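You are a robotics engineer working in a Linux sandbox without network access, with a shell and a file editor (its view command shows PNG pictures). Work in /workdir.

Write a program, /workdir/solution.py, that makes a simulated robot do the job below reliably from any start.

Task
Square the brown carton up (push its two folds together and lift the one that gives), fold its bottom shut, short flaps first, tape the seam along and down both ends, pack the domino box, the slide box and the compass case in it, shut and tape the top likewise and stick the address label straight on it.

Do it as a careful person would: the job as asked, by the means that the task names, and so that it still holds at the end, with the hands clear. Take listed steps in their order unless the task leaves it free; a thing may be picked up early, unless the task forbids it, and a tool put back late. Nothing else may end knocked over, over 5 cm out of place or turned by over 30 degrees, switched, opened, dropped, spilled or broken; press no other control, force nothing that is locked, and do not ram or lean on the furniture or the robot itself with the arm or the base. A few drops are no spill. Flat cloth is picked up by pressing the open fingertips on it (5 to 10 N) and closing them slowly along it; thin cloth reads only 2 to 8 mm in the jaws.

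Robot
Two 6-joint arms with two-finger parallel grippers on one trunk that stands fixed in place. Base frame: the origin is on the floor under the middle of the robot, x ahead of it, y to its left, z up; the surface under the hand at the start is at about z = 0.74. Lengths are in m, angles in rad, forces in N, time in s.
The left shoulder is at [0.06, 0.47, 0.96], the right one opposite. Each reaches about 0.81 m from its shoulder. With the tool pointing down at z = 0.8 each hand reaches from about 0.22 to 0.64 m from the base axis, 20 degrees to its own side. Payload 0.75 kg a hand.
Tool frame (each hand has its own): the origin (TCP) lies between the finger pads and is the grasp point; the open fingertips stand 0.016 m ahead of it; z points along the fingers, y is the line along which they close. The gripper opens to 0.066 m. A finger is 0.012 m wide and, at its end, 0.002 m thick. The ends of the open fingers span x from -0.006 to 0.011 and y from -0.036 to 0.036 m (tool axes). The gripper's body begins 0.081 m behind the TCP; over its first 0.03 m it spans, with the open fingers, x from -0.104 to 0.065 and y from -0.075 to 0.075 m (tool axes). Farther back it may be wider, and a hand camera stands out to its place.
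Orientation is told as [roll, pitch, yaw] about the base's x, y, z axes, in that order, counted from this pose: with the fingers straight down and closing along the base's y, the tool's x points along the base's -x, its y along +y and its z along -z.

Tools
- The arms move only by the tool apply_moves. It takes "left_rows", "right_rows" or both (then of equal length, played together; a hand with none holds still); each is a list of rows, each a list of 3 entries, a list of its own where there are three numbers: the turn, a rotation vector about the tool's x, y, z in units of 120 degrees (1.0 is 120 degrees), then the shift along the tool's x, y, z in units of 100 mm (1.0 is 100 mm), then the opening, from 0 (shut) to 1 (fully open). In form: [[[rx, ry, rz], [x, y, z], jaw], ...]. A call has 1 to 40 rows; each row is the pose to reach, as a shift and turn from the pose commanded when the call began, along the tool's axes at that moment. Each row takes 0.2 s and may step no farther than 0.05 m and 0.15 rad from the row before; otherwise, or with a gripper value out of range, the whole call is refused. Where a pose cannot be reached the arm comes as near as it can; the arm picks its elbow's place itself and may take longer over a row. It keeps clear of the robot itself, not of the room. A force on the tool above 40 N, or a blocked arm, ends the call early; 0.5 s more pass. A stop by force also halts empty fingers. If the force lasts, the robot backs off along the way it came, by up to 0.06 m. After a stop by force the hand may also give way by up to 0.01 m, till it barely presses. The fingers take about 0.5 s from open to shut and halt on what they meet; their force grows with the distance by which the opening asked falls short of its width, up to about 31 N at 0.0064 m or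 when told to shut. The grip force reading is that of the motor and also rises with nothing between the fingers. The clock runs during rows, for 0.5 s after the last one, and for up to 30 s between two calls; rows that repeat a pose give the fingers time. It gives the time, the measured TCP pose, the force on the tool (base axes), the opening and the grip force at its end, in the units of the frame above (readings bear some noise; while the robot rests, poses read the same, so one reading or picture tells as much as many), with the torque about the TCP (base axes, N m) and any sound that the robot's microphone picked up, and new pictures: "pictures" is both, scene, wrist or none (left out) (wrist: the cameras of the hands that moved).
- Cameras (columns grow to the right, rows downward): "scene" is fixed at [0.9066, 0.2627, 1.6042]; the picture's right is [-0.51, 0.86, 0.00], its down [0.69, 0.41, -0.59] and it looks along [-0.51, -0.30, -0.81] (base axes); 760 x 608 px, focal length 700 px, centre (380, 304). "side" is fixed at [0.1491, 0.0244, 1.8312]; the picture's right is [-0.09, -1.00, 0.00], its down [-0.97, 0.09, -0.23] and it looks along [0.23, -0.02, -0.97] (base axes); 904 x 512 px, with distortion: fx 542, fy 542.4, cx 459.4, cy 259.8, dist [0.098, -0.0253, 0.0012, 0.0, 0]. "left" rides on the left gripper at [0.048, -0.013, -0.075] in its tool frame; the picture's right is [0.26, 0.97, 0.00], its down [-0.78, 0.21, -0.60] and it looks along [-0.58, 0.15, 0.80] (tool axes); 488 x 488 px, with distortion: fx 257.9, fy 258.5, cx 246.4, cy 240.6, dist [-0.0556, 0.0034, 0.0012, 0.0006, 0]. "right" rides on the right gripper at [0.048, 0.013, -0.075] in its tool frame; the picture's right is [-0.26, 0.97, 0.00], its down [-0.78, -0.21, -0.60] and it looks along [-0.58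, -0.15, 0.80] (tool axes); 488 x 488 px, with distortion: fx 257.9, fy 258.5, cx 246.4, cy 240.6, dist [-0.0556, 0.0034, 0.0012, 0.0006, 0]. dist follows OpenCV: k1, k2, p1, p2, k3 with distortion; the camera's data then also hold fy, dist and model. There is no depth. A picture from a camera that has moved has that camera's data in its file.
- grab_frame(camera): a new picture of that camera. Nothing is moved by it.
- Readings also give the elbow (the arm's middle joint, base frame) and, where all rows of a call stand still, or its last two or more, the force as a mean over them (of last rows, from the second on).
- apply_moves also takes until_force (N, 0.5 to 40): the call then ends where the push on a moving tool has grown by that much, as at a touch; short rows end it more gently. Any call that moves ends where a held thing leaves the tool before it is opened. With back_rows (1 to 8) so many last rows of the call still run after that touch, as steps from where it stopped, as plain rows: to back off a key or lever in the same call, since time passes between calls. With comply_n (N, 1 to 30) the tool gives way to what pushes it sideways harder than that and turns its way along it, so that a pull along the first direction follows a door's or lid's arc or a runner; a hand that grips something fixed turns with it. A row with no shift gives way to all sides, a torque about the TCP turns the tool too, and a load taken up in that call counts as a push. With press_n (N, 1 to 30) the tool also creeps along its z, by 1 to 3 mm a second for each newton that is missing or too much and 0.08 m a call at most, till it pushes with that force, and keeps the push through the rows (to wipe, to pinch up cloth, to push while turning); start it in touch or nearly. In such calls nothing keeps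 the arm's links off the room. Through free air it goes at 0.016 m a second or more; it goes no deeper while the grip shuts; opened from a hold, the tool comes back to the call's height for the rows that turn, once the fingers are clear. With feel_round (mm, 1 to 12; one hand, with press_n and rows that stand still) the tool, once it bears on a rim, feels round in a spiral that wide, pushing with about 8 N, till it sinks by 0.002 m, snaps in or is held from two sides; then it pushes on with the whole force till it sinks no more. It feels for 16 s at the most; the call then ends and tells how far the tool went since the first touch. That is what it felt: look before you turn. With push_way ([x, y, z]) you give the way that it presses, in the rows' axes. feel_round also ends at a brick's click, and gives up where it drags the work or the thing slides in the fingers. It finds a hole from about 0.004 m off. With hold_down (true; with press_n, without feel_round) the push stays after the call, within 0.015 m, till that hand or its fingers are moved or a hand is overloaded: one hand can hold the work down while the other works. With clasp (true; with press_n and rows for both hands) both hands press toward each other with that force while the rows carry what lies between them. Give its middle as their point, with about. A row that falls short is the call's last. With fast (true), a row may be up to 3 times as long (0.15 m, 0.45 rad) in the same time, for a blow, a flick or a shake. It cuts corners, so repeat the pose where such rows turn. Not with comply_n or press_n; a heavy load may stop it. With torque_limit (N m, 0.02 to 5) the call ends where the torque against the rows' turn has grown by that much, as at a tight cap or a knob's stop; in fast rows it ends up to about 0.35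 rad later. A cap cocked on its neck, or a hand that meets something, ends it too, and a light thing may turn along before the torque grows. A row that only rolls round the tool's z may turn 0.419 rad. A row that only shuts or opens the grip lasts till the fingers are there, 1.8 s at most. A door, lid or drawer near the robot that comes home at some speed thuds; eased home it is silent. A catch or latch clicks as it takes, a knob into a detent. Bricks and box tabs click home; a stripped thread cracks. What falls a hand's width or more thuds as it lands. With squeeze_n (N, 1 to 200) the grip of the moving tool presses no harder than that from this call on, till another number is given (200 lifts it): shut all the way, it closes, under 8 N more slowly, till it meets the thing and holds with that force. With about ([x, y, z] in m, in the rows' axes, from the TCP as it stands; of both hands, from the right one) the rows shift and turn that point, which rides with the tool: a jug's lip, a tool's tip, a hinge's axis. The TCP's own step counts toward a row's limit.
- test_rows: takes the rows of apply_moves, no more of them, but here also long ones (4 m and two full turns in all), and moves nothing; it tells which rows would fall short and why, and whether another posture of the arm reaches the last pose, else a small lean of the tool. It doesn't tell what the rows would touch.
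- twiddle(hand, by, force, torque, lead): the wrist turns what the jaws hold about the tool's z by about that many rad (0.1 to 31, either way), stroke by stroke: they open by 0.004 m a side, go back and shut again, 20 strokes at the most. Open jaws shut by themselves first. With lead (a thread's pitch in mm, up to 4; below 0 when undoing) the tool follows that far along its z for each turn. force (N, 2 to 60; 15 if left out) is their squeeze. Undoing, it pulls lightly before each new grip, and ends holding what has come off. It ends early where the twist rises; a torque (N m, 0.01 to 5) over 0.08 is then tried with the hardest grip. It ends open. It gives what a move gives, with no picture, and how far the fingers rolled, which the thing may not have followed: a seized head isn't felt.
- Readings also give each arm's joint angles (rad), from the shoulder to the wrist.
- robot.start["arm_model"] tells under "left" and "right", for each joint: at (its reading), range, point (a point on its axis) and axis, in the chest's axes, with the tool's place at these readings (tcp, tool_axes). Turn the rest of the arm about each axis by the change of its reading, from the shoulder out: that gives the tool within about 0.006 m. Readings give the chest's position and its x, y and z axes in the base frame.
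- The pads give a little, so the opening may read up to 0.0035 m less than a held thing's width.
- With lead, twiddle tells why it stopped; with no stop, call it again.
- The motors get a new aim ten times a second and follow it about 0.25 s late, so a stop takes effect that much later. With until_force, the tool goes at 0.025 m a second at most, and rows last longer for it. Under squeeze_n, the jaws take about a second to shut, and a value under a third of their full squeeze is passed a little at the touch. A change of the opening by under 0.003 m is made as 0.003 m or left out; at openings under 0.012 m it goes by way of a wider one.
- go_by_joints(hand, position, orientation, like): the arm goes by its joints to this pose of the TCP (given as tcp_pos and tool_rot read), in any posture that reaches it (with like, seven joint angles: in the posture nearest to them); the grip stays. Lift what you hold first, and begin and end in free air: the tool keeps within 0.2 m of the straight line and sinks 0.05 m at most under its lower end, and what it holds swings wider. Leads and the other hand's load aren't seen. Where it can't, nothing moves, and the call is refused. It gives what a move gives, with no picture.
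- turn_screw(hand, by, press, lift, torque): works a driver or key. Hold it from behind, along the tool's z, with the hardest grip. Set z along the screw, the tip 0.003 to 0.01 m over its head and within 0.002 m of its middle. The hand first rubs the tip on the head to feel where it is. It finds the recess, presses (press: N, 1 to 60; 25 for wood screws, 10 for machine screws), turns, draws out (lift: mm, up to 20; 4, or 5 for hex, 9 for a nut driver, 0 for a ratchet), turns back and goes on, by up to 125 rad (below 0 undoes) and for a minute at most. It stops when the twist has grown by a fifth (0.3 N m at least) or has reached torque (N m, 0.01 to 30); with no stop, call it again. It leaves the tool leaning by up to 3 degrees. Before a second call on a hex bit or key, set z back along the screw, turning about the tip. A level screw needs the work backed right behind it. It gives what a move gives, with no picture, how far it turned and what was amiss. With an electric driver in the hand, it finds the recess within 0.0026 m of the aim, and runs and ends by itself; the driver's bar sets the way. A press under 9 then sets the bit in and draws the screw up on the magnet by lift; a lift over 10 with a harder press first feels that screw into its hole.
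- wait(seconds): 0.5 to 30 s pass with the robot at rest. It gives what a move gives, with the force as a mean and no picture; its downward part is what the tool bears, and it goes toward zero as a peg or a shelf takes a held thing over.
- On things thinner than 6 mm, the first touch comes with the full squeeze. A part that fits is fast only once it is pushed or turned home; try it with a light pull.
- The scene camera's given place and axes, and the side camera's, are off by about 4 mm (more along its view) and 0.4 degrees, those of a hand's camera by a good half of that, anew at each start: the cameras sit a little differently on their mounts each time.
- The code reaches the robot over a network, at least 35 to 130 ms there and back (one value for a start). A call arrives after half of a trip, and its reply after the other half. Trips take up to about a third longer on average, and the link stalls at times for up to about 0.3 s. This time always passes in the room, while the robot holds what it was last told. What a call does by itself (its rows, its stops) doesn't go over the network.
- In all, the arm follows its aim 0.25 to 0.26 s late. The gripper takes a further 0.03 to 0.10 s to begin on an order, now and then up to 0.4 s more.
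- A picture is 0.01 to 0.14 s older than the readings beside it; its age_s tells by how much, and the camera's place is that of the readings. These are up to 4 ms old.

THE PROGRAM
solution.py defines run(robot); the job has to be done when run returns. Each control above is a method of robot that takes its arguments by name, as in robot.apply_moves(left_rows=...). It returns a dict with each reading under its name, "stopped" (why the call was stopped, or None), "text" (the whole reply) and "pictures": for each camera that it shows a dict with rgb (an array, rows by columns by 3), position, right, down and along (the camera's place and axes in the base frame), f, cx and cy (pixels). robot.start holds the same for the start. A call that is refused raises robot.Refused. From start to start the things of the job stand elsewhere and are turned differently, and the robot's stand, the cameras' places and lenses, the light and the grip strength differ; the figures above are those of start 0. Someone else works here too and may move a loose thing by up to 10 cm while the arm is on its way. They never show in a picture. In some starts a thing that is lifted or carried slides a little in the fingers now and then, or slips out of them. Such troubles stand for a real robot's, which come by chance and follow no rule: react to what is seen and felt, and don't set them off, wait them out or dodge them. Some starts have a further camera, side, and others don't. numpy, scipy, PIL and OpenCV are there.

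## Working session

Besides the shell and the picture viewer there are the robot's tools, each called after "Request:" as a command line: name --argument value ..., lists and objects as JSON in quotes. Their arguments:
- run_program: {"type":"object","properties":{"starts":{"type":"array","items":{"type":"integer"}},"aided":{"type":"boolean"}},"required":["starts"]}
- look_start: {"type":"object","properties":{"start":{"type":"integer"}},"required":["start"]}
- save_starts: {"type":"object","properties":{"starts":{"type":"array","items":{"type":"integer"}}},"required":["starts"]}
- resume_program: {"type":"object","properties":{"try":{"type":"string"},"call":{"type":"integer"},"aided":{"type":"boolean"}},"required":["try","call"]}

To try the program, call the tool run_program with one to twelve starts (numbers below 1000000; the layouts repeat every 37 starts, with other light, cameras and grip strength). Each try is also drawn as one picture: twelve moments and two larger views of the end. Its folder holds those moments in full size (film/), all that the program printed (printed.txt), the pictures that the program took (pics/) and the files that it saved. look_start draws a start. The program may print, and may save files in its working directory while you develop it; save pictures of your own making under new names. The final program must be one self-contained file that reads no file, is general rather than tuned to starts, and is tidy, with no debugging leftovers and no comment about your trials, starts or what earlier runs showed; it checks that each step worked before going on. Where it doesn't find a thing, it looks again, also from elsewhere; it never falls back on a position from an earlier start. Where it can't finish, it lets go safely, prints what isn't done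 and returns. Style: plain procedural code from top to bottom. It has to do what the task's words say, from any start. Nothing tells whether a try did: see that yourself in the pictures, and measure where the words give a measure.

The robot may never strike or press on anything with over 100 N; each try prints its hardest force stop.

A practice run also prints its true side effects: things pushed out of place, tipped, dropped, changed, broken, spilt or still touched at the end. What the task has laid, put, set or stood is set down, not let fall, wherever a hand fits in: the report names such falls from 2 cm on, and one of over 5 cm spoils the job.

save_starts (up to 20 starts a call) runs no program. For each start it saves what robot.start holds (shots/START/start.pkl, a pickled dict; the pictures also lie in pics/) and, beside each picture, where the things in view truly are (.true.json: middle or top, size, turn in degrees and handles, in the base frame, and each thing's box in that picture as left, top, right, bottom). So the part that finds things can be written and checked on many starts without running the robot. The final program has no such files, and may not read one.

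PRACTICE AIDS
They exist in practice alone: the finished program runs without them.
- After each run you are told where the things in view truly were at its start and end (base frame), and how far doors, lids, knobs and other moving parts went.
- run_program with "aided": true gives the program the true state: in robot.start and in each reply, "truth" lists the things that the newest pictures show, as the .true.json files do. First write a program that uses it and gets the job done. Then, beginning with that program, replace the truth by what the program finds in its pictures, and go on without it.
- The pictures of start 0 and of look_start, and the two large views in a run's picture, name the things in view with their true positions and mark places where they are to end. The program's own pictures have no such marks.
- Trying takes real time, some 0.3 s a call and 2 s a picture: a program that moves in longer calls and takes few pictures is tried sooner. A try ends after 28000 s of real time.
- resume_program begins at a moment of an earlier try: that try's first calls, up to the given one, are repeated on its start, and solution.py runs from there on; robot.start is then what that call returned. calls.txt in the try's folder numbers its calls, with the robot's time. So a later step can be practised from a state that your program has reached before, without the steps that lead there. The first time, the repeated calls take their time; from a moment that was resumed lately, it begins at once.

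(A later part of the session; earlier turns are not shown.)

Request:
run_program --starts '[53,21,2,5,9,11,13,15,18,19,23,24]' --aided true

```text
start 53: the program ran to its end; ended at 1278 s after 821 calls; force stops 0; side effects: none; picture: runs/089_start53/film.png
truly, at the start (base frame, m): brown carton middle [0.4, 0.018, 0.742], turned -90.0 degrees; domino box middle [0.364, 0.308, 0.758], turned 155.0 degrees; brown carton inside top [0.358, 0.018, 0.818], turned -90.0 degrees; slide box middle [0.248, 0.19, 0.758], turned 130.0 degrees; compass case middle [0.474, -0.494, 0.755], turned -97.0 degrees; address label middle [0.475, 0.258, 0.815], turned -90.0 degrees; label feeder middle [0.511, 0.258, 0.777], turned -90.0 degrees; brown carton back bottom flap middle [0.314, -0.132, 0.751], turned to 0.0 degrees (shut 90.0, open 0.0); brown carton back wall middle [0.4, -0.132, 0.751], turned to 178.0 degrees (shut 90.0, open 0.0); brown carton front bottom flap middle [0.314, 0.018, 0.742], turned to 0.0 degrees (shut 90.0, open 0.0); brown carton left bottom flap middle [0.318, 0.053, 0.748], turned to 0.0 degrees (shut 90.0, open 0.0); brown carton left wall middle [0.4, 0.053, 0.748], turned to 2.0 degrees (shut 90.0, open 0.0); brown carton back top flap middle [0.486, -0.132, 0.751], turned to 0.0 degrees (shut 90.0, open 0.0); brown carton front top flap middle [0.486, 0.018, 0.742], turned to 0.0 degrees (shut 90.0, open 0.0); brown carton left top flap middle [0.482, 0.053, 0.748], turned to 0.0 degrees (shut 90.0, open 0.0); blue tape gun middle [0.404, -0.353, 0.769], turned 10.0 degrees
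truly, at the end (base frame, m): brown carton middle [0.393, 0.057, 0.79], turned -23.0 degrees; address label middle [0.475, 0.258, 0.815], turned -90.0 degrees; blue tape gun middle [0.406, -0.403, 0.769], turned -9.0 degrees; label feeder middle [0.511, 0.258, 0.777], turned -90.0 degrees
truly, parts that move: brown carton back bottom flap turns from 90 (shut) to 0 (open) degrees: 0 at the start, -1.5 to 90.3 on the way, 90 at the end; brown carton back wall turns from 90 (shut) to 0 (open) degrees: 178 at the start, 45 to 178 on the way, 91.3 at the end; brown carton front bottom flap turns from 90 (shut) to 0 (open) degrees: 0 at the start, -4.7 to 90.3 on the way, 90 at the end; brown carton left bottom flap turns from 90 (shut) to 0 (open) degrees: 0 at the start, 0 to 112.4 on the way, 89.7 at the end; brown carton left wall turns from 90 (shut) to 0 (open) degrees: 2 at the start, 2 to 135 on the way, 88.7 at the end; brown carton back top flap turns from 90 (shut) to 0 (open) degrees: 0 at the start, -5 to 90.3 on the way, 90.2 at the end; brown carton front top flap turns from 90 (shut) to 0 (open) degrees: 0 at the start, -1.7 to 90.3 on the way, 90.3 at the end; brown carton left top flap turns from 90 (shut) to 0 (open) degrees: 0 at the start, 0 to 112.7 on the way, 90 at the end
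Trouble: the left hand has no room to take the label
Trouble: the left hand has no room to take the label
Trouble: the left hand has no room to take the label
Trouble: the left hand has no room to take the label
Trouble: the left hand has no room to take the label
Trouble: the left hand has no room to take the label
FAIL Failed('too many mishaps')

start 21: the program ran to its end; ended at 1089 s after 714 calls; force stops 0; side effects: none; picture: runs/089_start21/film.png
truly, at the start (base frame, m): brown carton middle [0.461, 0.024, 0.742], turned -95.0 degrees; domino box middle [0.339, 0.329, 0.758], turned 118.0 degrees; brown carton inside top [0.419, 0.028, 0.818], turned -95.0 degrees; slide box middle [0.359, 0.184, 0.758], turned 1.0 degrees; compass case middle [0.402, -0.497, 0.755], turned -71.0 degrees; address label middle [0.491, 0.27, 0.815], turned -77.0 degrees; brown carton back bottom flap middle [0.363, -0.118, 0.751], turned to 0.0 degrees (shut 90.0, open 0.0); brown carton back wall middle [0.449, -0.125, 0.751], turned to 178.0 degrees (shut 90.0, open 0.0); brown carton front bottom flap middle [0.375, 0.031, 0.742], turned to 0.0 degrees (shut 90.0, open 0.0); brown carton left bottom flap middle [0.382, 0.066, 0.748], turned to 0.0 degrees (shut 90.0, open 0.0); brown carton left wall middle [0.464, 0.059, 0.748], turned to 2.0 degrees (shut 90.0, open 0.0); brown carton back top flap middle [0.535, -0.132, 0.751], turned to 0.0 degrees (shut 90.0, open 0.0); brown carton front top flap middle [0.547, 0.017, 0.742], turned to 0.0 degrees (shut 90.0, open 0.0); brown carton left top flap middle [0.546, 0.052, 0.748], turned to 0.0 degrees (shut 90.0, open 0.0); blue tape gun middle [0.464, -0.327, 0.769], turned 14.0 degrees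; label feeder middle [0.526, 0.278, 0.777], turned -77.0 degrees
truly, at the end (base frame, m): brown carton middle [0.391, 0.058, 0.79], turned -24.0 degrees; address label middle [0.379, 0.022, 0.84], turned -114.0 degrees; blue tape gun middle [0.462, -0.33, 0.769], turned 12.0 degrees; label feeder middle [0.526, 0.278, 0.777], turned -77.0 degrees
truly, parts that move: brown carton back bottom flap turns from 90 (shut) to 0 (open) degrees: 0 at the start, -1.5 to 90.3 on the way, 90 at the end; brown carton back wall turns from 90 (shut) to 0 (open) degrees: 178 at the start, 45 to 178 on the way, 91.1 at the end; brown carton front bottom flap turns from 90 (shut) to 0 (open) degrees: 0 at the start, -4.9 to 90.3 on the way, 90 at the end; brown carton left bottom flap turns from 90 (shut) to 0 (open) degrees: 0 at the start, 0 to 111.3 on the way, 89.7 at the end; brown carton left wall turns from 90 (shut) to 0 (open) degrees: 2 at the start, 2 to 135 on the way, 88.9 at the end; brown carton back top flap turns from 90 (shut) to 0 (open) degrees: 0 at the start, -5.6 to 90.3 on the way, 90.2 at the end; brown carton front top flap turns from 90 (shut) to 0 (open) degrees: 0 at the start, -1.7 to 90.3 on the way, 90.3 at the end; brown carton left top flap turns from 90 (shut) to 0 (open) degrees: 0 at the start, 0 to 112.5 on the way, 90 at the end

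start 2: the program ran to its end; ended at 1190 s after 725 calls; force stops 0; side effects: none; picture: runs/089_start2/film.png
truly, at the start (base frame, m): brown carton middle [0.353, 0.15, 0.742], turned -88.0 degrees; domino box middle [0.363, 0.446, 0.758], turned 27.0 degrees; brown carton inside top [0.311, 0.148, 0.818], turned -88.0 degrees; slide box middle [0.329, 0.318, 0.758], turned -177.0 degrees; compass case middle [0.358, -0.398, 0.755], turned -28.0 degrees; address label middle [0.476, 0.358, 0.815], turned -90.0 degrees; brown carton back bottom flap middle [0.274, -0.004, 0.751], turned to 0.0 degrees (shut 90.0, open 0.0); brown carton back wall middle [0.36, 0.0, 0.751], turned to 178.0 degrees (shut 90.0, open 0.0); label feeder middle [0.511, 0.357, 0.777], turned -90.0 degrees; brown carton back top flap middle [0.446, 0.004, 0.751], turned to 0.0 degrees (shut 90.0, open 0.0); brown carton front bottom flap middle [0.267, 0.146, 0.742], turned to 0.0 degrees (shut 90.0, open 0.0); brown carton left bottom flap middle [0.269, 0.181, 0.748], turned to 0.0 degrees (shut 90.0, open 0.0); brown carton left wall middle [0.352, 0.185, 0.748], turned to 2.0 degrees (shut 90.0, open 0.0); brown carton left top flap middle [0.434, 0.189, 0.748], turned to 0.0 degrees (shut 90.0, open 0.0); brown carton front top flap middle [0.44, 0.154, 0.742], turned to 0.0 degrees (shut 90.0, open 0.0); blue tape gun middle [0.404, -0.254, 0.769], turned 10.0 degrees
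truly, at the end (base frame, m): brown carton middle [0.385, 0.056, 0.79], turned -24.0 degrees; address label middle [0.371, 0.022, 0.84], turned -114.0 degrees; label feeder middle [0.511, 0.357, 0.777], turned -90.0 degrees; blue tape gun middle [0.405, -0.259, 0.769], turned 8.0 degrees
truly, parts that move: brown carton back bottom flap turns from 90 (shut) to 0 (open) degrees: 0 at the start, -1.8 to 90.3 on the way, 90 at the end; brown carton back wall turns from 90 (shut) to 0 (open) degrees: 178 at the start, 45 to 178 on the way, 91.2 at the end; brown carton back top flap turns from 90 (shut) to 0 (open) degrees: 0 at the start, -4.8 to 90.3 on the way, 90.1 at the end; brown carton front bottom flap turns from 90 (shut) to 0 (open) degrees: 0 at the start, -4.5 to 90.3 on the way, 90 at the end; brown carton left bottom flap turns from 90 (shut) to 0 (open) degrees: 0 at the start, 0 to 111.6 on the way, 89.7 at the end; brown carton left wall turns from 90 (shut) to 0 (open) degrees: 2 at the start, 2 to 135 on the way, 88.8 at the end; brown carton left top flap turns from 90 (shut) to 0 (open) degrees: 0 at the start, 0 to 111.3 on the way, 90 at the end; brown carton front top flap turns from 90 (shut) to 0 (open) degrees: 0 at the start, -1.7 to 90.3 on the way, 90.3 at the end

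start 5: the program ran to its end; ended at 1105 s after 723 calls; force stops 0; side effects: none; picture: runs/089_start5/film.png
truly, at the start (base frame, m): brown carton middle [0.375, 0.129, 0.742], turned -98.0 degrees; domino box middle [0.359, 0.411, 0.758], turned 30.0 degrees; brown carton inside top [0.334, 0.135, 0.818], turned -98.0 degrees; slide box middle [0.314, 0.298, 0.758], turned -168.0 degrees; compass case middle [0.379, -0.427, 0.755], turned -137.0 degrees; address label middle [0.605, 0.339, 0.815], turned -81.0 degrees; brown carton back bottom flap middle [0.269, -0.008, 0.751], turned to 0.0 degrees (shut 90.0, open 0.0); brown carton back wall middle [0.354, -0.02, 0.751], turned to 178.0 degrees (shut 90.0, open 0.0); brown carton right bottom flap middle [0.268, -0.043, 0.744], turned to -0.0 degrees (shut 90.0, open 0.0); brown carton right wall middle [0.35, -0.055, 0.744], turned to 2.0 degrees (shut 90.0, open 0.0); brown carton back top flap middle [0.44, -0.032, 0.751], turned to 0.0 degrees (shut 90.0, open 0.0); brown carton front bottom flap middle [0.29, 0.141, 0.742], turned to 0.0 degrees (shut 90.0, open 0.0); brown carton right top flap middle [0.431, -0.066, 0.744], turned to -0.0 degrees (shut 90.0, open 0.0); brown carton left bottom flap middle [0.299, 0.175, 0.748], turned to 0.0 degrees (shut 90.0, open 0.0); brown carton left wall middle [0.38, 0.164, 0.748], turned to 2.0 degrees (shut 90.0, open 0.0); brown carton front top flap middle [0.461, 0.117, 0.742], turned to 0.0 degrees (shut 90.0, open 0.0)
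truly, at the end (base frame, m): brown carton middle [0.394, 0.052, 0.79], turned -25.0 degrees; address label middle [0.381, 0.017, 0.84], turned -115.0 degrees; blue tape gun middle [0.474, -0.284, 0.769], turned 2.0 degrees
truly, parts that move: brown carton back bottom flap turns from 90 (shut) to 0 (open) degrees: 0 at the start, -2.7 to 90.3 on the way, 90 at the end; brown carton back wall turns from 90 (shut) to 0 (open) degrees: 178 at the start, 45 to 178 on the way, 91.1 at the end; brown carton right bottom flap turns from 90 (shut) to 0 (open) degrees: -0 at the start, -0 to 116 on the way, 89.7 at the end; brown carton right wall turns from 90 (shut) to 0 (open) degrees: 2 at the start, 2 to 135 on the way, 88.9 at the end; brown carton back top flap turns from 90 (shut) to 0 (open) degrees: 0 at the start, -4.9 to 90.3 on the way, 90.2 at the end; brown carton front bottom flap turns from 90 (shut) to 0 (open) degrees: 0 at the start, -4.5 to 90.3 on the way, 90.1 at the end; brown carton right top flap turns from 90 (shut) to 0 (open) degrees: -0 at the start, -0 to 116.1 on the way, 90 at the end; brown carton left bottom flap turns from 90 (shut) to 0 (open) degrees: 0 at the start, 0 to 112.2 on the way, 89.7 at the end
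Trouble: stopped in row 5 (left hand): the held thing left the tool; the commanded pose is now the measured one

start 9: the program ran to its end; ended at 1033 s after 664 calls; force stops 0; side effects: none; picture: runs/089_start9/film.png
truly, at the start (base frame, m): brown carton middle [0.45, 0.067, 0.742], turned -90.0 degrees; domino box middle [0.402, 0.382, 0.758], turned 126.0 degrees; brown carton inside top [0.408, 0.067, 0.818], turned -90.0 degrees; slide box middle [0.284, 0.271, 0.758], turned -89.0 degrees; compass case middle [0.492, -0.448, 0.755], turned -164.0 degrees; address label middle [0.526, 0.308, 0.815], turned -90.0 degrees; brown carton back bottom flap middle [0.364, -0.082, 0.751], turned to 0.0 degrees (shut 90.0, open 0.0); label feeder middle [0.561, 0.307, 0.777], turned -90.0 degrees; brown carton back wall middle [0.45, -0.082, 0.751], turned to 178.0 degrees (shut 90.0, open 0.0); brown carton front bottom flap middle [0.364, 0.067, 0.742], turned to 0.0 degrees (shut 90.0, open 0.0); brown carton back top flap middle [0.536, -0.082, 0.751], turned to 0.0 degrees (shut 90.0, open 0.0); brown carton left bottom flap middle [0.368, 0.103, 0.748], turned to 0.0 degrees (shut 90.0, open 0.0); blue tape gun middle [0.454, -0.304, 0.769], turned 10.0 degrees; brown carton left wall middle [0.45, 0.103, 0.748], turned to 2.0 degrees (shut 90.0, open 0.0); brown carton front top flap middle [0.536, 0.067, 0.742], turned to 0.0 degrees (shut 90.0, open 0.0); brown carton left top flap middle [0.532, 0.103, 0.748], turned to 0.0 degrees (shut 90.0, open 0.0)
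truly, at the end (base frame, m): brown carton middle [0.392, 0.058, 0.79], turned -23.0 degrees; address label middle [0.379, 0.022, 0.84], turned -112.0 degrees; blue tape gun middle [0.457, -0.31, 0.769], turned -1.0 degrees
truly, parts that move: brown carton back bottom flap turns from 90 (shut) to 0 (open) degrees: 0 at the start, -1.5 to 90.3 on the way, 90 at the end; brown carton back wall turns from 90 (shut) to 0 (open) degrees: 178 at the start, 45 to 178 on the way, 91.2 at the end; brown carton front bottom flap turns from 90 (shut) to 0 (open) degrees: 0 at the start, -4.5 to 90.3 on the way, 90 at the end; brown carton back top flap turns from 90 (shut) to 0 (open) degrees: 0 at the start, -5.4 to 90.3 on the way, 90.2 at the end; brown carton left bottom flap turns from 90 (shut) to 0 (open) degrees: 0 at the start, 0 to 112.8 on the way, 89.7 at the end; brown carton left wall turns from 90 (shut) to 0 (open) degrees: 2 at the start, 2 to 135 on the way, 88.8 at the end; brown carton front top flap turns from 90 (shut) to 0 (open) degrees: 0 at the start, -0.8 to 90.3 on the way, 90.3 at the end; brown carton left top flap turns from 90 (shut) to 0 (open) degrees: 0 at the start, 0 to 112.8 on the way, 90 at the end

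start 11: the program ran to its end; ended at 1038 s after 663 calls; force stops 0; side effects: none; picture: runs/089_start11/film.png
truly, at the start (base frame, m): brown carton middle [0.398, 0.115, 0.742], turned -98.0 degrees; domino box middle [0.512, 0.395, 0.758], turned 35.0 degrees; brown carton inside top [0.357, 0.12, 0.818], turned -98.0 degrees; slide box middle [0.299, 0.337, 0.758], turned 101.0 degrees; compass case middle [0.474, -0.435, 0.755], turned -83.0 degrees; address label middle [0.619, 0.319, 0.815], turned -88.0 degrees; brown carton back wall middle [0.378, -0.034, 0.751], turned to 178.0 degrees (shut 90.0, open 0.0); brown carton back bottom flap middle [0.292, -0.022, 0.751], turned to 0.0 degrees (shut 90.0, open 0.0); brown carton right bottom flap middle [0.291, -0.057, 0.744], turned to -0.0 degrees (shut 90.0, open 0.0); brown carton back top flap middle [0.463, -0.046, 0.751], turned to 0.0 degrees (shut 90.0, open 0.0); brown carton left wall middle [0.403, 0.149, 0.748], turned to 2.0 degrees (shut 90.0, open 0.0); brown carton left bottom flap middle [0.322, 0.161, 0.748], turned to 0.0 degrees (shut 90.0, open 0.0); brown carton front bottom flap middle [0.313, 0.127, 0.742], turned to 0.0 degrees (shut 90.0, open 0.0); brown carton left top flap middle [0.485, 0.138, 0.748], turned to 0.0 degrees (shut 90.0, open 0.0); label feeder middle [0.654, 0.32, 0.777], turned -88.0 degrees; brown carton front top flap middle [0.484, 0.103, 0.742], turned to 0.0 degrees (shut 90.0, open 0.0)
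truly, at the end (base frame, m): brown carton middle [0.386, 0.063, 0.79], turned -23.0 degrees; address label middle [0.374, 0.028, 0.84], turned -112.0 degrees; blue tape gun middle [0.477, -0.283, 0.769], turned -8.0 degrees
truly, parts that move: brown carton back wall turns from 90 (shut) to 0 (open) degrees: 178 at the start, 45 to 178 on the way, 91.1 at the end; brown carton back bottom flap turns from 90 (shut) to 0 (open) degrees: 0 at the start, -0.9 to 90.3 on the way, 90 at the end; brown carton right bottom flap turns from 90 (shut) to 0 (open) degrees: -0 at the start, -0 to 113.9 on the way, 89.7 at the end; brown carton back top flap turns from 90 (shut) to 0 (open) degrees: 0 at the start, -4.5 to 90.3 on the way, 90.2 at the end; brown carton left wall turns from 90 (shut) to 0 (open) degrees: 2 at the start, 2 to 135 on the way, 88.9 at the end; brown carton left bottom flap turns from 90 (shut) to 0 (open) degrees: 0 at the start, 0 to 112.1 on the way, 89.7 at the end; brown carton front bottom flap turns from 90 (shut) to 0 (open) degrees: 0 at the start, -4.5 to 90.3 on the way, 90 at the end; brown carton left top flap turns from 90 (shut) to 0 (open) degrees: 0 at the start, 0 to 112 on the way, 90 at the end

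start 13: the program ran to its end; ended at 616 s after 423 calls; force stops 1, the hardest at 41 N; side effects: none; picture: runs/089_start13/film.png
truly, at the start (base frame, m): brown carton middle [0.399, 0.188, 0.742], turned -92.0 degrees; domino box middle [0.341, 0.537, 0.758], turned -7.0 degrees; brown carton inside top [0.357, 0.19, 0.818], turned -92.0 degrees; slide box middle [0.33, 0.419, 0.758], turned 134.0 degrees; compass case middle [0.404, -0.337, 0.755], turned -3.0 degrees; address label middle [0.531, 0.51, 0.815], turned -102.0 degrees; brown carton back bottom flap middle [0.307, 0.042, 0.751], turned to 0.0 degrees (shut 90.0, open 0.0); brown carton back wall middle [0.393, 0.038, 0.751], turned to 178.0 degrees (shut 90.0, open 0.0); brown carton front bottom flap middle [0.313, 0.192, 0.742], turned to 0.0 degrees (shut 90.0, open 0.0); brown carton left bottom flap middle [0.318, 0.226, 0.748], turned to 0.0 degrees (shut 90.0, open 0.0); brown carton back top flap middle [0.479, 0.035, 0.751], turned to 0.0 degrees (shut 90.0, open 0.0); brown carton left wall middle [0.401, 0.223, 0.748], turned to 2.0 degrees (shut 90.0, open 0.0); brown carton front top flap middle [0.485, 0.184, 0.742], turned to 0.0 degrees (shut 90.0, open 0.0); brown carton left top flap middle [0.483, 0.22, 0.748], turned to 0.0 degrees (shut 90.0, open 0.0); label feeder middle [0.565, 0.503, 0.777], turned -102.0 degrees; blue tape gun middle [0.475, -0.182, 0.769], turned -8.0 degrees
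truly, at the end (base frame, m): brown carton middle [0.338, -0.087, 0.864], turned -22.0 degrees; domino box middle [0.341, 0.537, 0.758], turned -7.0 degrees; brown carton inside top [0.366, -0.015, 0.906], turned -22.0 degrees; slide box middle [0.33, 0.419, 0.758], turned 134.0 degrees; compass case middle [0.404, -0.337, 0.755], turned -3.0 degrees; address label middle [0.531, 0.51, 0.815], turned -102.0 degrees; brown carton back bottom flap middle [0.386, 0.027, 0.936], turned to 51.1 degrees (shut 90.0, open 0.0); brown carton left bottom flap middle [0.299, 0.011, 0.91], turned to 88.0 degrees (shut 90.0, open 0.0); brown carton back wall middle [0.397, 0.055, 0.864], turned to 91.3 degrees (shut 90.0, open 0.0); brown carton front bottom flap middle [0.349, -0.059, 0.936], turned to 51.1 degrees (shut 90.0, open 0.0); brown carton left wall middle [0.264, 0.026, 0.864], turned to 88.7 degrees (shut 90.0, open 0.0); brown carton right bottom flap middle [0.436, -0.042, 0.91], turned to 88.0 degrees (shut 90.0, open 0.0); brown carton back top flap middle [0.398, 0.055, 0.778], turned to -0.4 degrees (shut 90.0, open 0.0); brown carton right wall middle [0.472, -0.057, 0.864], turned to 88.7 degrees (shut 90.0, open 0.0); brown carton left top flap middle [0.264, 0.026, 0.782], turned to 0.0 degrees (shut 90.0, open 0.0); brown carton front top flap middle [0.338, -0.086, 0.778], turned to 1.3 degrees (shut 90.0, open 0.0)
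truly, parts that move: brown carton back bottom flap turns from 90 (shut) to 0 (open) degrees: 0 at the start, -1.5 to 90.3 on the way, 51.1 at the end; brown carton back wall turns from 90 (shut) to 0 (open) degrees: 178 at the start, 45 to 178 on the way, 91.3 at the end; brown carton front bottom flap turns from 90 (shut) to 0 (open) degrees: 0 at the start, -4.1 to 90.3 on the way, 51.1 at the end; brown carton left bottom flap turns from 90 (shut) to 0 (open) degrees: 0 at the start, 0 to 111.7 on the way, 88 at the end; brown carton back top flap turns from 90 (shut) to 0 (open) degrees: 0 at the start, -2.4 to 0.4 on the way, -0.4 at the end; brown carton left wall turns from 90 (shut) to 0 (open) degrees: 2 at the start, 2 to 135 on the way, 88.7 at the end; brown carton front top flap turns from 90 (shut) to 0 (open) degrees: 0 at the start, -1.5 to 4.3 on the way, 1.3 at the end; brown carton left top flap turns from 90 (shut) to 0 (open) degrees: 0 at the start, 0 to 0 on the way, 0 at the end
Trouble: stopped in row 14 (right hand): the force on the tool passed its limit at 41 N (the readings are from after the stop); the commanded pose is now the measured one
Trouble: the tape gun is not to be seen
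Trouble: the tape gun is not to be seen
Trouble: the tape gun is not to be seen
Trouble: the tape gun is not to be seen
Trouble: the tape gun is not to be seen
FAIL Failed('too many mishaps')

start 15: the program ran to its end; ended at 1224 s after 834 calls; force stops 1, the hardest at 40 N; side effects: none; picture: runs/089_start15/film.png
truly, at the start (base frame, m): brown carton middle [0.387, 0.123, 0.742], turned -72.0 degrees; domino box middle [0.37, 0.432, 0.758], turned 12.0 degrees; brown carton inside top [0.347, 0.11, 0.818], turned -72.0 degrees; slide box middle [0.444, 0.319, 0.758], turned -40.0 degrees; compass case middle [0.357, -0.422, 0.755], turned -56.0 degrees; address label middle [0.566, 0.329, 0.815], turned -63.0 degrees; brown carton back bottom flap middle [0.35, -0.046, 0.751], turned to 0.0 degrees (shut 90.0, open 0.0); brown carton front bottom flap middle [0.305, 0.096, 0.742], turned to 0.0 degrees (shut 90.0, open 0.0); brown carton right bottom flap middle [0.365, -0.079, 0.744], turned to -0.0 degrees (shut 90.0, open 0.0); brown carton left bottom flap middle [0.298, 0.131, 0.748], turned to 0.0 degrees (shut 90.0, open 0.0); brown carton back wall middle [0.433, -0.02, 0.751], turned to 178.0 degrees (shut 90.0, open 0.0); label feeder middle [0.597, 0.345, 0.777], turned -63.0 degrees; brown carton left wall middle [0.377, 0.156, 0.748], turned to 2.0 degrees (shut 90.0, open 0.0); brown carton left top flap middle [0.455, 0.181, 0.748], turned to 0.0 degrees (shut 90.0, open 0.0); brown carton back top flap middle [0.515, 0.006, 0.751], turned to 0.0 degrees (shut 90.0, open 0.0); brown carton front top flap middle [0.469, 0.149, 0.742], turned to 0.0 degrees (shut 90.0, open 0.0)
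truly, at the end (base frame, m): brown carton middle [0.391, 0.06, 0.79], turned -23.0 degrees; address label middle [0.38, 0.024, 0.84], turned -114.0 degrees; blue tape gun middle [0.45, -0.274, 0.769], turned -10.0 degrees
truly, parts that move: brown carton back bottom flap turns from 90 (shut) to 0 (open) degrees: 0 at the start, -1.5 to 90.3 on the way, 90 at the end; brown carton front bottom flap turns from 90 (shut) to 0 (open) degrees: 0 at the start, -4.3 to 90.3 on the way, 90 at the end; brown carton right bottom flap turns from 90 (shut) to 0 (open) degrees: -0 at the start, -0 to 116.2 on the way, 89.7 at the end; brown carton left bottom flap turns from 90 (shut) to 0 (open) degrees: 0 at the start, 0 to 111.5 on the way, 89.7 at the end; brown carton back wall turns from 90 (shut) to 0 (open) degrees: 178 at the start, 45 to 178 on the way, 91.4 at the end; brown carton left wall turns from 90 (shut) to 0 (open) degrees: 2 at the start, 2 to 135 on the way, 88.6 at the end; brown carton left top flap turns from 90 (shut) to 0 (open) degrees: 0 at the start, 0 to 112.2 on the way, 90 at the end; brown carton back top flap turns from 90 (shut) to 0 (open) degrees: 0 at the start, -4.3 to 90.3 on the way, 90.1 at the end
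Trouble: stopped in row 1 (left hand): the force on the tool passed its limit at 40 N (the readings are from after the stop); the commanded pose is now the measured one

start 18: the program ran to its end; ended at 1128 s after 744 calls; force stops 0; side effects: none; picture: runs/089_start18/film.png
truly, at the start (base frame, m): brown carton middle [0.374, 0.078, 0.742], turned -82.0 degrees; domino box middle [0.363, 0.435, 0.758], turned 12.0 degrees; brown carton inside top [0.332, 0.073, 0.818], turned -82.0 degrees; slide box middle [0.42, 0.302, 0.758], turned 0.0 degrees; compass case middle [0.335, -0.394, 0.755], turned 167.0 degrees; address label middle [0.599, 0.357, 0.815], turned -89.0 degrees; brown carton back wall middle [0.394, -0.07, 0.751], turned to 178.0 degrees (shut 90.0, open 0.0); brown carton back bottom flap middle [0.309, -0.082, 0.751], turned to 0.0 degrees (shut 90.0, open 0.0); brown carton right bottom flap middle [0.317, -0.116, 0.744], turned to -0.0 degrees (shut 90.0, open 0.0); brown carton back top flap middle [0.48, -0.059, 0.751], turned to 0.0 degrees (shut 90.0, open 0.0); brown carton front bottom flap middle [0.289, 0.067, 0.742], turned to 0.0 degrees (shut 90.0, open 0.0); brown carton left bottom flap middle [0.288, 0.102, 0.748], turned to 0.0 degrees (shut 90.0, open 0.0); brown carton left wall middle [0.369, 0.113, 0.748], turned to 2.0 degrees (shut 90.0, open 0.0); brown carton front top flap middle [0.46, 0.09, 0.742], turned to 0.0 degrees (shut 90.0, open 0.0); brown carton left top flap middle [0.451, 0.124, 0.748], turned to 0.0 degrees (shut 90.0, open 0.0); blue tape gun middle [0.514, -0.27, 0.769], turned 0.0 degrees
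truly, at the end (base frame, m): brown carton middle [0.389, 0.062, 0.79], turned -23.0 degrees; address label middle [0.377, 0.024, 0.84], turned -113.0 degrees; blue tape gun middle [0.51, -0.285, 0.769], turned -10.0 degrees
truly, parts that move: brown carton back wall turns from 90 (shut) to 0 (open) degrees: 178 at the start, 45 to 178 on the way, 91.1 at the end; brown carton back bottom flap turns from 90 (shut) to 0 (open) degrees: 0 at the start, -1.3 to 90.3 on the way, 90 at the end; brown carton right bottom flap turns from 90 (shut) to 0 (open) degrees: -0 at the start, -0 to 115 on the way, 89.7 at the end; brown carton back top flap turns from 90 (shut) to 0 (open) degrees: 0 at the start, -5 to 90.3 on the way, 90.2 at the end; brown carton front bottom flap turns from 90 (shut) to 0 (open) degrees: 0 at the start, -4.8 to 90.3 on the way, 90 at the end; brown carton left bottom flap turns from 90 (shut) to 0 (open) degrees: 0 at the start, 0 to 112.6 on the way, 89.7 at the end; brown carton left wall turns from 90 (shut) to 0 (open) degrees: 2 at the start, 2 to 135 on the way, 88.9 at the end; brown carton front top flap turns from 90 (shut) to 0 (open) degrees: 0 at the start, -1.7 to 90.3 on the way, 90.3 at the end
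Trouble: the slide box is not between the fingers

start 19: the program ran to its end; ended at 1142 s after 676 calls; force stops 0; side effects: none; picture: runs/089_start19/film.png
truly, at the start (base frame, m): brown carton middle [0.45, 0.117, 0.742], turned -90.0 degrees; domino box middle [0.334, 0.414, 0.758], turned 1.0 degrees; brown carton inside top [0.408, 0.117, 0.818], turned -90.0 degrees; slide box middle [0.328, 0.298, 0.758], turned -150.0 degrees; compass case middle [0.442, -0.441, 0.755], turned -67.0 degrees; address label middle [0.526, 0.358, 0.815], turned -90.0 degrees; brown carton back bottom flap middle [0.364, -0.032, 0.751], turned to 0.0 degrees (shut 90.0, open 0.0); brown carton left bottom flap middle [0.368, 0.153, 0.748], turned to 0.0 degrees (shut 90.0, open 0.0); brown carton front bottom flap middle [0.364, 0.117, 0.742], turned to 0.0 degrees (shut 90.0, open 0.0); brown carton back wall middle [0.45, -0.032, 0.751], turned to 178.0 degrees (shut 90.0, open 0.0); brown carton left wall middle [0.45, 0.153, 0.748], turned to 2.0 degrees (shut 90.0, open 0.0); label feeder middle [0.561, 0.357, 0.777], turned -90.0 degrees; brown carton back top flap middle [0.536, -0.032, 0.751], turned to 0.0 degrees (shut 90.0, open 0.0); brown carton left top flap middle [0.532, 0.153, 0.748], turned to 0.0 degrees (shut 90.0, open 0.0); brown carton front top flap middle [0.536, 0.117, 0.742], turned to 0.0 degrees (shut 90.0, open 0.0); blue tape gun middle [0.454, -0.254, 0.769], turned 10.0 degrees
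truly, at the end (base frame, m): brown carton middle [0.437, -0.015, 0.79], turned -92.0 degrees; domino box middle [0.334, 0.414, 0.758], turned 1.0 degrees; brown carton inside top [0.361, -0.012, 0.748], turned -92.0 degrees; slide box middle [0.328, 0.298, 0.758], turned -150.0 degrees; compass case middle [0.442, -0.441, 0.755], turned -67.0 degrees; address label middle [0.526, 0.358, 0.815], turned -90.0 degrees; label feeder middle [0.561, 0.357, 0.777], turned -90.0 degrees; brown carton right top flap middle [0.357, -0.125, 0.872], turned to -0.0 degrees (shut 90.0, open 0.0); blue tape gun middle [0.454, -0.267, 0.769], turned -2.0 degrees
truly, parts that move: brown carton back bottom flap turns from 90 (shut) to 0 (open) degrees: 0 at the start, -1.5 to 90.3 on the way, 90.2 at the end; brown carton left bottom flap turns from 90 (shut) to 0 (open) degrees: 0 at the start, 0 to 112.2 on the way, 89.9 at the end; brown carton front bottom flap turns from 90 (shut) to 0 (open) degrees: 0 at the start, -4.6 to 90.3 on the way, 90.2 at the end; brown carton back wall turns from 90 (shut) to 0 (open) degrees: 178 at the start, 45 to 178 on the way, 91 at the end; brown carton left wall turns from 90 (shut) to 0 (open) degrees: 2 at the start, 2 to 135 on the way, 89 at the end; brown carton back top flap turns from 90 (shut) to 0 (open) degrees: 0 at the start, -1.3 to 0.5 on the way, 0.3 at the end; brown carton left top flap turns from 90 (shut) to 0 (open) degrees: 0 at the start, 0 to 0 on the way, 0 at the end; brown carton front top flap turns from 90 (shut) to 0 (open) degrees: 0 at the start, -1.3 to 2.5 on the way, 0.1 at the end
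Trouble: the domino box does not stay in place
Trouble: the domino box does not stay in place
Trouble: the domino box does not stay in place
Trouble: the domino box does not stay in place
Trouble: the domino box does not stay in place
Trouble: the domino box does not stay in place
FAIL Failed('too many mishaps')

start 23: the program ran to its end; ended at 1117 s after 696 calls; force stops 0; side effects: none; picture: runs/089_start23/film.png
truly, at the start (base frame, m): brown carton middle [0.464, 0.109, 0.742], turned -99.0 degrees; domino box middle [0.461, 0.361, 0.758], turned 96.0 degrees; brown carton inside top [0.422, 0.116, 0.818], turned -99.0 degrees; slide box middle [0.331, 0.292, 0.758], turned 25.0 degrees; compass case middle [0.427, -0.384, 0.755], turned -34.0 degrees; address label middle [0.582, 0.319, 0.815], turned -84.0 degrees; label feeder middle [0.617, 0.323, 0.777], turned -84.0 degrees; brown carton left bottom flap middle [0.388, 0.157, 0.748], turned to 0.0 degrees (shut 90.0, open 0.0); brown carton back bottom flap middle [0.355, -0.025, 0.751], turned to 0.0 degrees (shut 90.0, open 0.0); brown carton right bottom flap middle [0.354, -0.061, 0.744], turned to -0.0 degrees (shut 90.0, open 0.0); brown carton left wall middle [0.469, 0.144, 0.748], turned to 2.0 degrees (shut 90.0, open 0.0); brown carton front bottom flap middle [0.379, 0.123, 0.742], turned to 0.0 degrees (shut 90.0, open 0.0); brown carton back wall middle [0.441, -0.039, 0.751], turned to 178.0 degrees (shut 90.0, open 0.0); brown carton right wall middle [0.435, -0.074, 0.744], turned to 2.0 degrees (shut 90.0, open 0.0); brown carton left top flap middle [0.551, 0.131, 0.748], turned to 0.0 degrees (shut 90.0, open 0.0); brown carton front top flap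 middle [0.549, 0.096, 0.742], turned to 0.0 degrees (shut 90.0, open 0.0)
truly, at the end (base frame, m): brown carton middle [0.387, 0.058, 0.79], turned -23.0 degrees; address label middle [0.387, 0.019, 0.84], turned -115.0 degrees; blue tape gun middle [0.449, -0.249, 0.769], turned -9.0 degrees
truly, parts that move: brown carton left bottom flap turns from 90 (shut) to 0 (open) degrees: 0 at the start, 0 to 110.1 on the way, 89.7 at the end; brown carton back bottom flap turns from 90 (shut) to 0 (open) degrees: 0 at the start, -1.9 to 90.3 on the way, 90 at the end; brown carton right bottom flap turns from 90 (shut) to 0 (open) degrees: -0 at the start, -0 to 116.3 on the way, 89.7 at the end; brown carton left wall turns from 90 (shut) to 0 (open) degrees: 2 at the start, 2 to 135 on the way, 88.6 at the end; brown carton front bottom flap turns from 90 (shut) to 0 (open) degrees: 0 at the start, -3 to 90.3 on the way, 90 at the end; brown carton back wall turns from 90 (shut) to 0 (open) degrees: 178 at the start, 45 to 178 on the way, 91.4 at the end; brown carton right wall turns from 90 (shut) to 0 (open) degrees: 2 at the start, 2 to 135 on the way, 88.6 at the end; brown carton left top flap turns from 90 (shut) to 0 (open) degrees: 0 at the start, 0 to 112.5 on the way, 90 at the end

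start 24: the program ran to its end; ended at 1110 s after 740 calls; force stops 0; side effects: none; picture: runs/089_start24/film.png
truly, at the start (base frame, m): brown carton middle [0.497, 0.02, 0.742], turned -106.0 degrees; domino box middle [0.36, 0.369, 0.758], turned 169.0 degrees; brown carton inside top [0.456, 0.032, 0.818], turned -106.0 degrees; slide box middle [0.528, 0.249, 0.758], turned 79.0 degrees; compass case middle [0.505, -0.492, 0.755], turned -35.0 degrees; address label middle [0.624, 0.327, 0.815], turned -89.0 degrees; brown carton back bottom flap middle [0.371, -0.099, 0.751], turned to 0.0 degrees (shut 90.0, open 0.0); brown carton back wall middle [0.454, -0.124, 0.751], turned to 178.0 degrees (shut 90.0, open 0.0); brown carton front bottom flap middle [0.414, 0.044, 0.742], turned to 0.0 degrees (shut 90.0, open 0.0); brown carton left bottom flap middle [0.428, 0.077, 0.748], turned to 0.0 degrees (shut 90.0, open 0.0); brown carton back top flap middle [0.537, -0.148, 0.751], turned to 0.0 degrees (shut 90.0, open 0.0); brown carton left wall middle [0.507, 0.053, 0.748], turned to 2.0 degrees (shut 90.0, open 0.0); label feeder middle [0.66, 0.328, 0.777], turned -89.0 degrees; brown carton front top flap middle [0.58, -0.005, 0.742], turned to 0.0 degrees (shut 90.0, open 0.0); blue tape gun middle [0.478, -0.33, 0.769], turned 15.0 degrees; brown carton left top flap middle [0.586, 0.03, 0.748], turned to 0.0 degrees (shut 90.0, open 0.0)
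truly, at the end (base frame, m): brown carton middle [0.386, 0.06, 0.79], turned -23.0 degrees; address label middle [0.369, 0.025, 0.84], turned -114.0 degrees; blue tape gun middle [0.473, -0.334, 0.769], turned 13.0 degrees
truly, parts that move: brown carton back bottom flap turns from 90 (shut) to 0 (open) degrees: 0 at the start, -1.5 to 90.3 on the way, 90 at the end; brown carton back wall turns from 90 (shut) to 0 (open) degrees: 178 at the start, 45 to 178 on the way, 91 at the end; brown carton front bottom flap turns from 90 (shut) to 0 (open) degrees: 0 at the start, -4.6 to 90.3 on the way, 90 at the end; brown carton left bottom flap turns from 90 (shut) to 0 (open) degrees: 0 at the start, 0 to 111.2 on the way, 89.7 at the end; brown carton back top flap turns from 90 (shut) to 0 (open) degrees: 0 at the start, -5.2 to 90.3 on the way, 90.2 at the end; brown carton left wall turns from 90 (shut) to 0 (open) degrees: 2 at the start, 2 to 135 on the way, 89 at the end; brown carton front top flap turns from 90 (shut) to 0 (open) degrees: 0 at the start, -1.6 to 90.3 on the way, 90.3 at the end; brown carton left top flap turns from 90 (shut) to 0 (open) degrees: 0 at the start, 0 to 111.3 on the way, 90 at the end
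```

```bash
cd /workdir/runs; for d in 089_*; do echo "== $d"; grep -E "^TROUBLE|CUT|SHIFT|STOP" $d/log.txt | cut -c1-230 | awk '!s[substr($0,10,60)]++'; done
```

```text
== 089_start11
  CUT 38 0 6
== 089_start13
  SHIFT tape gun [ 0.47  -0.182] [ 0.51  -0.224]
#256 t=413 | r [ 0.478 -0.243 0.798] e[ 29 -13 37] r[ 2.5 -4.1 -3.8] F[-3 -2 2] w65.8 g0 STOP stopped in row 14 (right hand): the force on the tool passed its limit at 41 N (the readings are from after th
TROUBLE 0 stopped in row 14 (right hand): the force on the tool passed its limit at 41 N (the readin @ tape_seam:2205 take_gun:2049 #257
TROUBLE 1 the tape gun is not to be seen @ tape_seam:2205 take_gun:2048 approach:1132 find_thing:1097 #289
== 089_start15
#209 t=263 | l [0.411 0.242 0.758] e[-6 1 7] r[-0.3 0.9 -0.3] F[-1 2 5] w6.7 g0 | r [ 0.467 -0.146 0.766] e[-1 1 -2] r[0. 0.2 0.3] F[1 1 1] w19.6 g0 STOP stopped in row 1 (left hand): the force on the tool passed its limit at 40 N
TROUBLE 0 stopped in row 1 (left hand): the force on the tool passed its limit at 40 N (the readings @ square_up:1702 settle:950 #211
  CUT 25 0 6
  CUT 46 0 7
== 089_start18
  CUT 33 0 6
TROUBLE 0 the slide box is not between the fingers @ pack:2275 pack_box:2253 take_box:1401 #426
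== 089_start19
  CUT 38 0 6
TROUBLE 0 the domino box does not stay in place @ pack:2275 pack_box:2253 take_box:1395 approach:1141 #375
== 089_start2
  SHIFT compass case [ 0.362 -0.4  ] [ 0.36  -0.417]
  SHIFT tape gun [ 0.405 -0.256] [ 0.36  -0.326]
  CUT 21 0 6
== 089_start21
  SHIFT slide box [0.359 0.184] [0.313 0.178]
  SHIFT tape gun [ 0.463 -0.325] [ 0.465 -0.362]
  CUT 38 0 6
== 089_start23
  CUT 38 0 6
== 089_start24
  SHIFT domino box [0.363 0.368] [0.364 0.369]
  SHIFT tape gun [ 0.479 -0.329] [ 0.48  -0.348]
  CUT 29 0 6
== 089_start5
  CUT 33 0 6
#354 t=569 | l [0.384 0.428 0.839] e[ 1 -1 2] r[-0.2 -0.5 0.1] F[1 0 1] w0.0 g12 STOP stopped in row 5 (left hand): the held thing left the tool; the commanded pose is now the measured one
TROUBLE 0 stopped in row 5 (left hand): the held thing left the tool; the commanded pose is now the  @ pack:2275 pack_box:2253 take_box:1404 #355
== 089_start53
  SHIFT compass case [ 0.475 -0.492] [ 0.48  -0.506]
  SHIFT slide box [0.249 0.191] [0.27  0.189]
  SHIFT tape gun [ 0.405 -0.35 ] [ 0.405 -0.391]
  CUT 38 0 6
TROUBLE 0 the left hand has no room to take the label @ stick_label:2340 take_label:2309 approach:1129 #680
== 089_start9
  CUT 38 0 6
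```

```bash
cd /workdir/runs; grep -n -B14 -A6 "^TROUBLE 0" 089_start13/log.txt | cut -c1-200; echo; grep -B10 "^TROUBLE 0" 089_start19/log.txt | cut -c1-200; echo; grep -B12 -A3 "^TROUBLE 0" 089_start15/log.txt | cut -c1-220 | head -24;  echo; grep -B8 -A7 "^TROUBLE 0" 089_start18/log.txt | cut -c1-200; ls 089_start13/pics | awk -F_ '$1>245 && $1<262' | tr '\n' ' '
```

```text
88-  enter right turn_carton 0.47 1
89-  FIT [ 0.37  -0.013  0.863] yaw -69 90,53,89,52,87,1,-0,-1,0 0.66 75/102 65/89 89/135 75/116 err [ 0  0 -1] dev [1 1 1]
90-  FIT [ 0.363 -0.014  0.864] yaw -22 89,54,91,51,86,1,-0,-1,0 0.74 104/123 145/179 134/184 72/107 err [ 0  0 -1] dev [1 1 2]
91-STEP 6 turning it done t=399 real 37 
92-== MARK 7 245
93-  THING domino box   [0.338 0.536] 173 err [ 1.5 -2.7] 0.4 spread [0.5 0.3] 52/61 48/96
94-  THING slide box    [0.326 0.419] 134 err [-0.1 -1.5] -0.5 spread [2.1 2.4] 1/1 29/89
95-  THING compass case [ 0.402 -0.334] -2 err [2.6 1.3] 0.9 spread [1.8 0.9] 19/27 0/7
96-  THING tape gun     [ 0.428 -0.374] -90  spread [9.  2.1] 6/68 0/28
97-  THING label        [0.526 0.511] -103 err [-0.4 -1. ] -0.7 spread [0.5 0.3] 52/53 71/76
98-  THING tape gun     [ 0.436 -0.366] -85 err [ -72.7 -145.4] -77.9 spread [8.9 1.8] 0/58 0/17 10/159
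99-  THING tape gun     [ 0.509 -0.222] -6 err [ 0.1 -1.4] 0.5 spread [0.3 0.3] 19/173 31/45 160/215
100-  THING tape gun     [ 0.508 -0.22 ] -7 err [-0.8 -0.1] -0.2 spread [0.1 0.1] 205/267
101-#256 t=413 | r [ 0.478 -0.243 0.798] e[ 29 -13 37] r[ 2.5 -4.1 -3.8] F[-3 -2 2] w65.8 g0 STOP stopped in row 14 (right hand): the force on the tool passed its limit at 41 N (the readings are from 
102:TROUBLE 0 stopped in row 14 (right hand): the force on the tool passed its limit at 41 N (the readin @ tape_seam:2205 take_gun:2049 #257
103-     T domino box [0.341, 0.537, 0.758] yaw -7.0 tilt 0 [0.74, 0.776]
104-     T slide box [0.33, 0.419, 0.758] yaw 134.0 tilt 0 [0.74, 0.776]
105-     T compass case [0.404, -0.337, 0.755] yaw -3.0 tilt 0 [0.74, 0.77]
106-     T address label [0.531, 0.51, 0.815] yaw -102.0 tilt 0 [0.814, 0.816]
107-     T blue tape gun [0.519, -0.204, 0.769] yaw -5.0 tilt 0 [0.74, 0.798]
108-     C [0.338, -0.087, 0.864] yaw -22.0 tilt 90 corner 89 89 bottom 51,88,51,88 top 1,-0,?,?

  THING domino box   [0.33  0.413] -4 err [-4.2 -1.4] -4.7 spread [0.5 0.3] 26/91
  THING domino box   [0.33  0.413] -3 err [-4.4 -1. ] -4.5 spread [0.5 0.3] 9/36 5/30 22/88
  THING domino box   [0.336 0.414] 1 err [ 1.5 -0.5] -0.4 spread [0.4 0.3] 65/84 52/81 53/130
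  THING domino box   [0.329 0.413] -4 err [-4.6 -1. ] -4.8 spread [0.5 0.3] 27/88
  THING domino box   [0.33  0.413] -4 err [-4.1 -0.5] -4.5 spread [0.5 0.3] 13/36 2/30 27/89
  THING domino box   [0.335 0.413] 1 err [ 1.3 -1. ] 0.3 spread [0.3 0.3] 61/84 67/82 49/130
  THING domino box   [0.33  0.413] -4 err [-4.  -0.6] -4.8 spread [0.5 0.3] 25/89
  THING domino box   [0.329 0.413] -3 err [-4.7 -1.1] -4.4 spread [0.5 0.3] 9/36 3/29 24/89
  THING domino box   [0.335 0.414] 1 err [ 1.4 -0.5] -0.5 spread [0.4 0.3] 64/84 51/81 59/130
  THING domino box   [0.329 0.413] -4 err [-4.8 -1.2] -4.7 spread [0.5 0.3] 27/89
TROUBLE 0 the domino box does not stay in place @ pack:2275 pack_box:2253 take_box:1395 approach:1141 #375

  folds 12.0 17 [-187.5    7.6] [182.8  27.4] slack 0.3 [ 0.0021 -0.0027]
  folds 28.0 15 [-166.    18.7] [150.7  68.4] slack -41.3 [ 0.0021 -0.0027]
  folds 2 8 [-162.9   12.8] [156.8  12.1] slack -52.8 [ 0.0021 -0.0027]
  FIT [0.432 0.096 0.746] yaw -85 1,0,0,0,1,-0,-0,-1,1 0.80 152/182 126/161 95/111 96/112 err [-2 -3  0] dev [1 1 2]
  enter left slide_flat 0.47 0
  enter right slide_flat 0.46 7
  FIT [0.433 0.096 0.746] yaw -85 1,0,0,0,1,-0,-0,-1,1 0.76 108/129 126/151 50/56 25/53 err [-2 -2  0] dev [1 1 2]
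  FIT [0.44  0.038 0.746] yaw -82 1,0,0,0,1,-0,-0,-1,1 0.75 105/133 113/146 58/65 36/52 err [-2 -2  0] dev [1 1 2]
  enter left square_up 0.18 0
  enter right square_up 0.08 0
  FIT [0.439 0.038 0.746] yaw -82 1,0,0,0,1,-0,-0,-1,1 0.77 170/196 133/164 19/26 2/13 err [-3 -2  0] dev [1 1 1]
#209 t=263 | l [0.411 0.242 0.758] e[-6 1 7] r[-0.3 0.9 -0.3] F[-1 2 5] w6.7 g0 | r [ 0.467 -0.146 0.766] e[-1 1 -2] r[0. 0.2 0.3] F[1 1 1] w19.6 g0 STOP stopped in row 1 (left hand): the force on the tool passed its lim
TROUBLE 0 stopped in row 1 (left hand): the force on the tool passed its limit at 40 N (the readings @ square_up:1702 settle:950 #211
     T domino box [0.37, 0.432, 0.758] yaw 12.0 tilt 0 [0.74, 0.776]
     T slide box [0.443, 0.335, 0.758] yaw -33.0 tilt 0 [0.74, 0.776]
     T compass case [0.357, -0.422, 0.755] yaw -56.0 tilt 0 [0.74, 0.77]

  IN domino box 0.18
  THING slide box    [0.419 0.297] 1 err [ 1.4 -0.7] 0.7 spread [0.7 0.6] 45/46 41/54
  THING compass case [ 0.331 -0.398] 168 err [-1.6  0.5] 1.2 spread [0.7 0.6] 37/45 48/54
  THING label        [0.598 0.35 ] -89 err [ 1.5 -3.4] 0.4 spread [0.9 0.6] 49/51 19/19
  THING tape gun     [ 0.513 -0.287] -9  spread [0.6 0.4] 80/159 123/151
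  THING slide box    [0.422 0.292] 0 err [-3.3  5.2] 0.2 spread [0.2 0.1] 8/16 19/46 61/101
  THING slide box    [0.422 0.291] -0 err [-3.3  3.7] -0.0 spread [0.2 0.1] 67/100
  GRIP slide box 0.0 7.6
TROUBLE 0 the slide box is not between the fingers @ pack:2275 pack_box:2253 take_box:1401 #426
     T domino box [0.363, -0.045, 0.765] yaw -3.0 tilt 7 [0.744, 0.787]
     T slide box [0.474, 0.223, 0.758] yaw 0.0 tilt 0 [0.74, 0.776]
     T compass case [0.335, -0.394, 0.755] yaw 167.0 tilt 0 [0.74, 0.77]
     T address label [0.599, 0.357, 0.815] yaw -89.0 tilt 0 [0.814, 0.816]
     C [0.442, -0.012, 0.79] yaw -92.0 tilt 90 corner 89 ? bottom 90,?,90,90 top 0,?,0,0
  FIT [ 0.362 -0.016  0.791] yaw -92 89,90,90,89,89,1,1,4,0 0.61 68/117 105/125 60/119 75/126 err [-1 -1  0] dev [2 1 1]
  FIT [ 0.362 -0.016  0.791] yaw -92 89,90,90,89,89,1,1,4,0 0.61 68/117 105/125 60/119 75/126 err [-1 -1  0] dev [2 1 1]
247_side.json 247_side.png 248_scene.json 248_scene.png 249_left.json 249_left.png 250_right.json 250_right.png 251_side.json 251_side.png 252_scene.json 252_scene.png 255_side.json 255_side.png 256_scene.json 256_scene.png 257_left.json 257_left.png 258_right.json 258_right.png 
```

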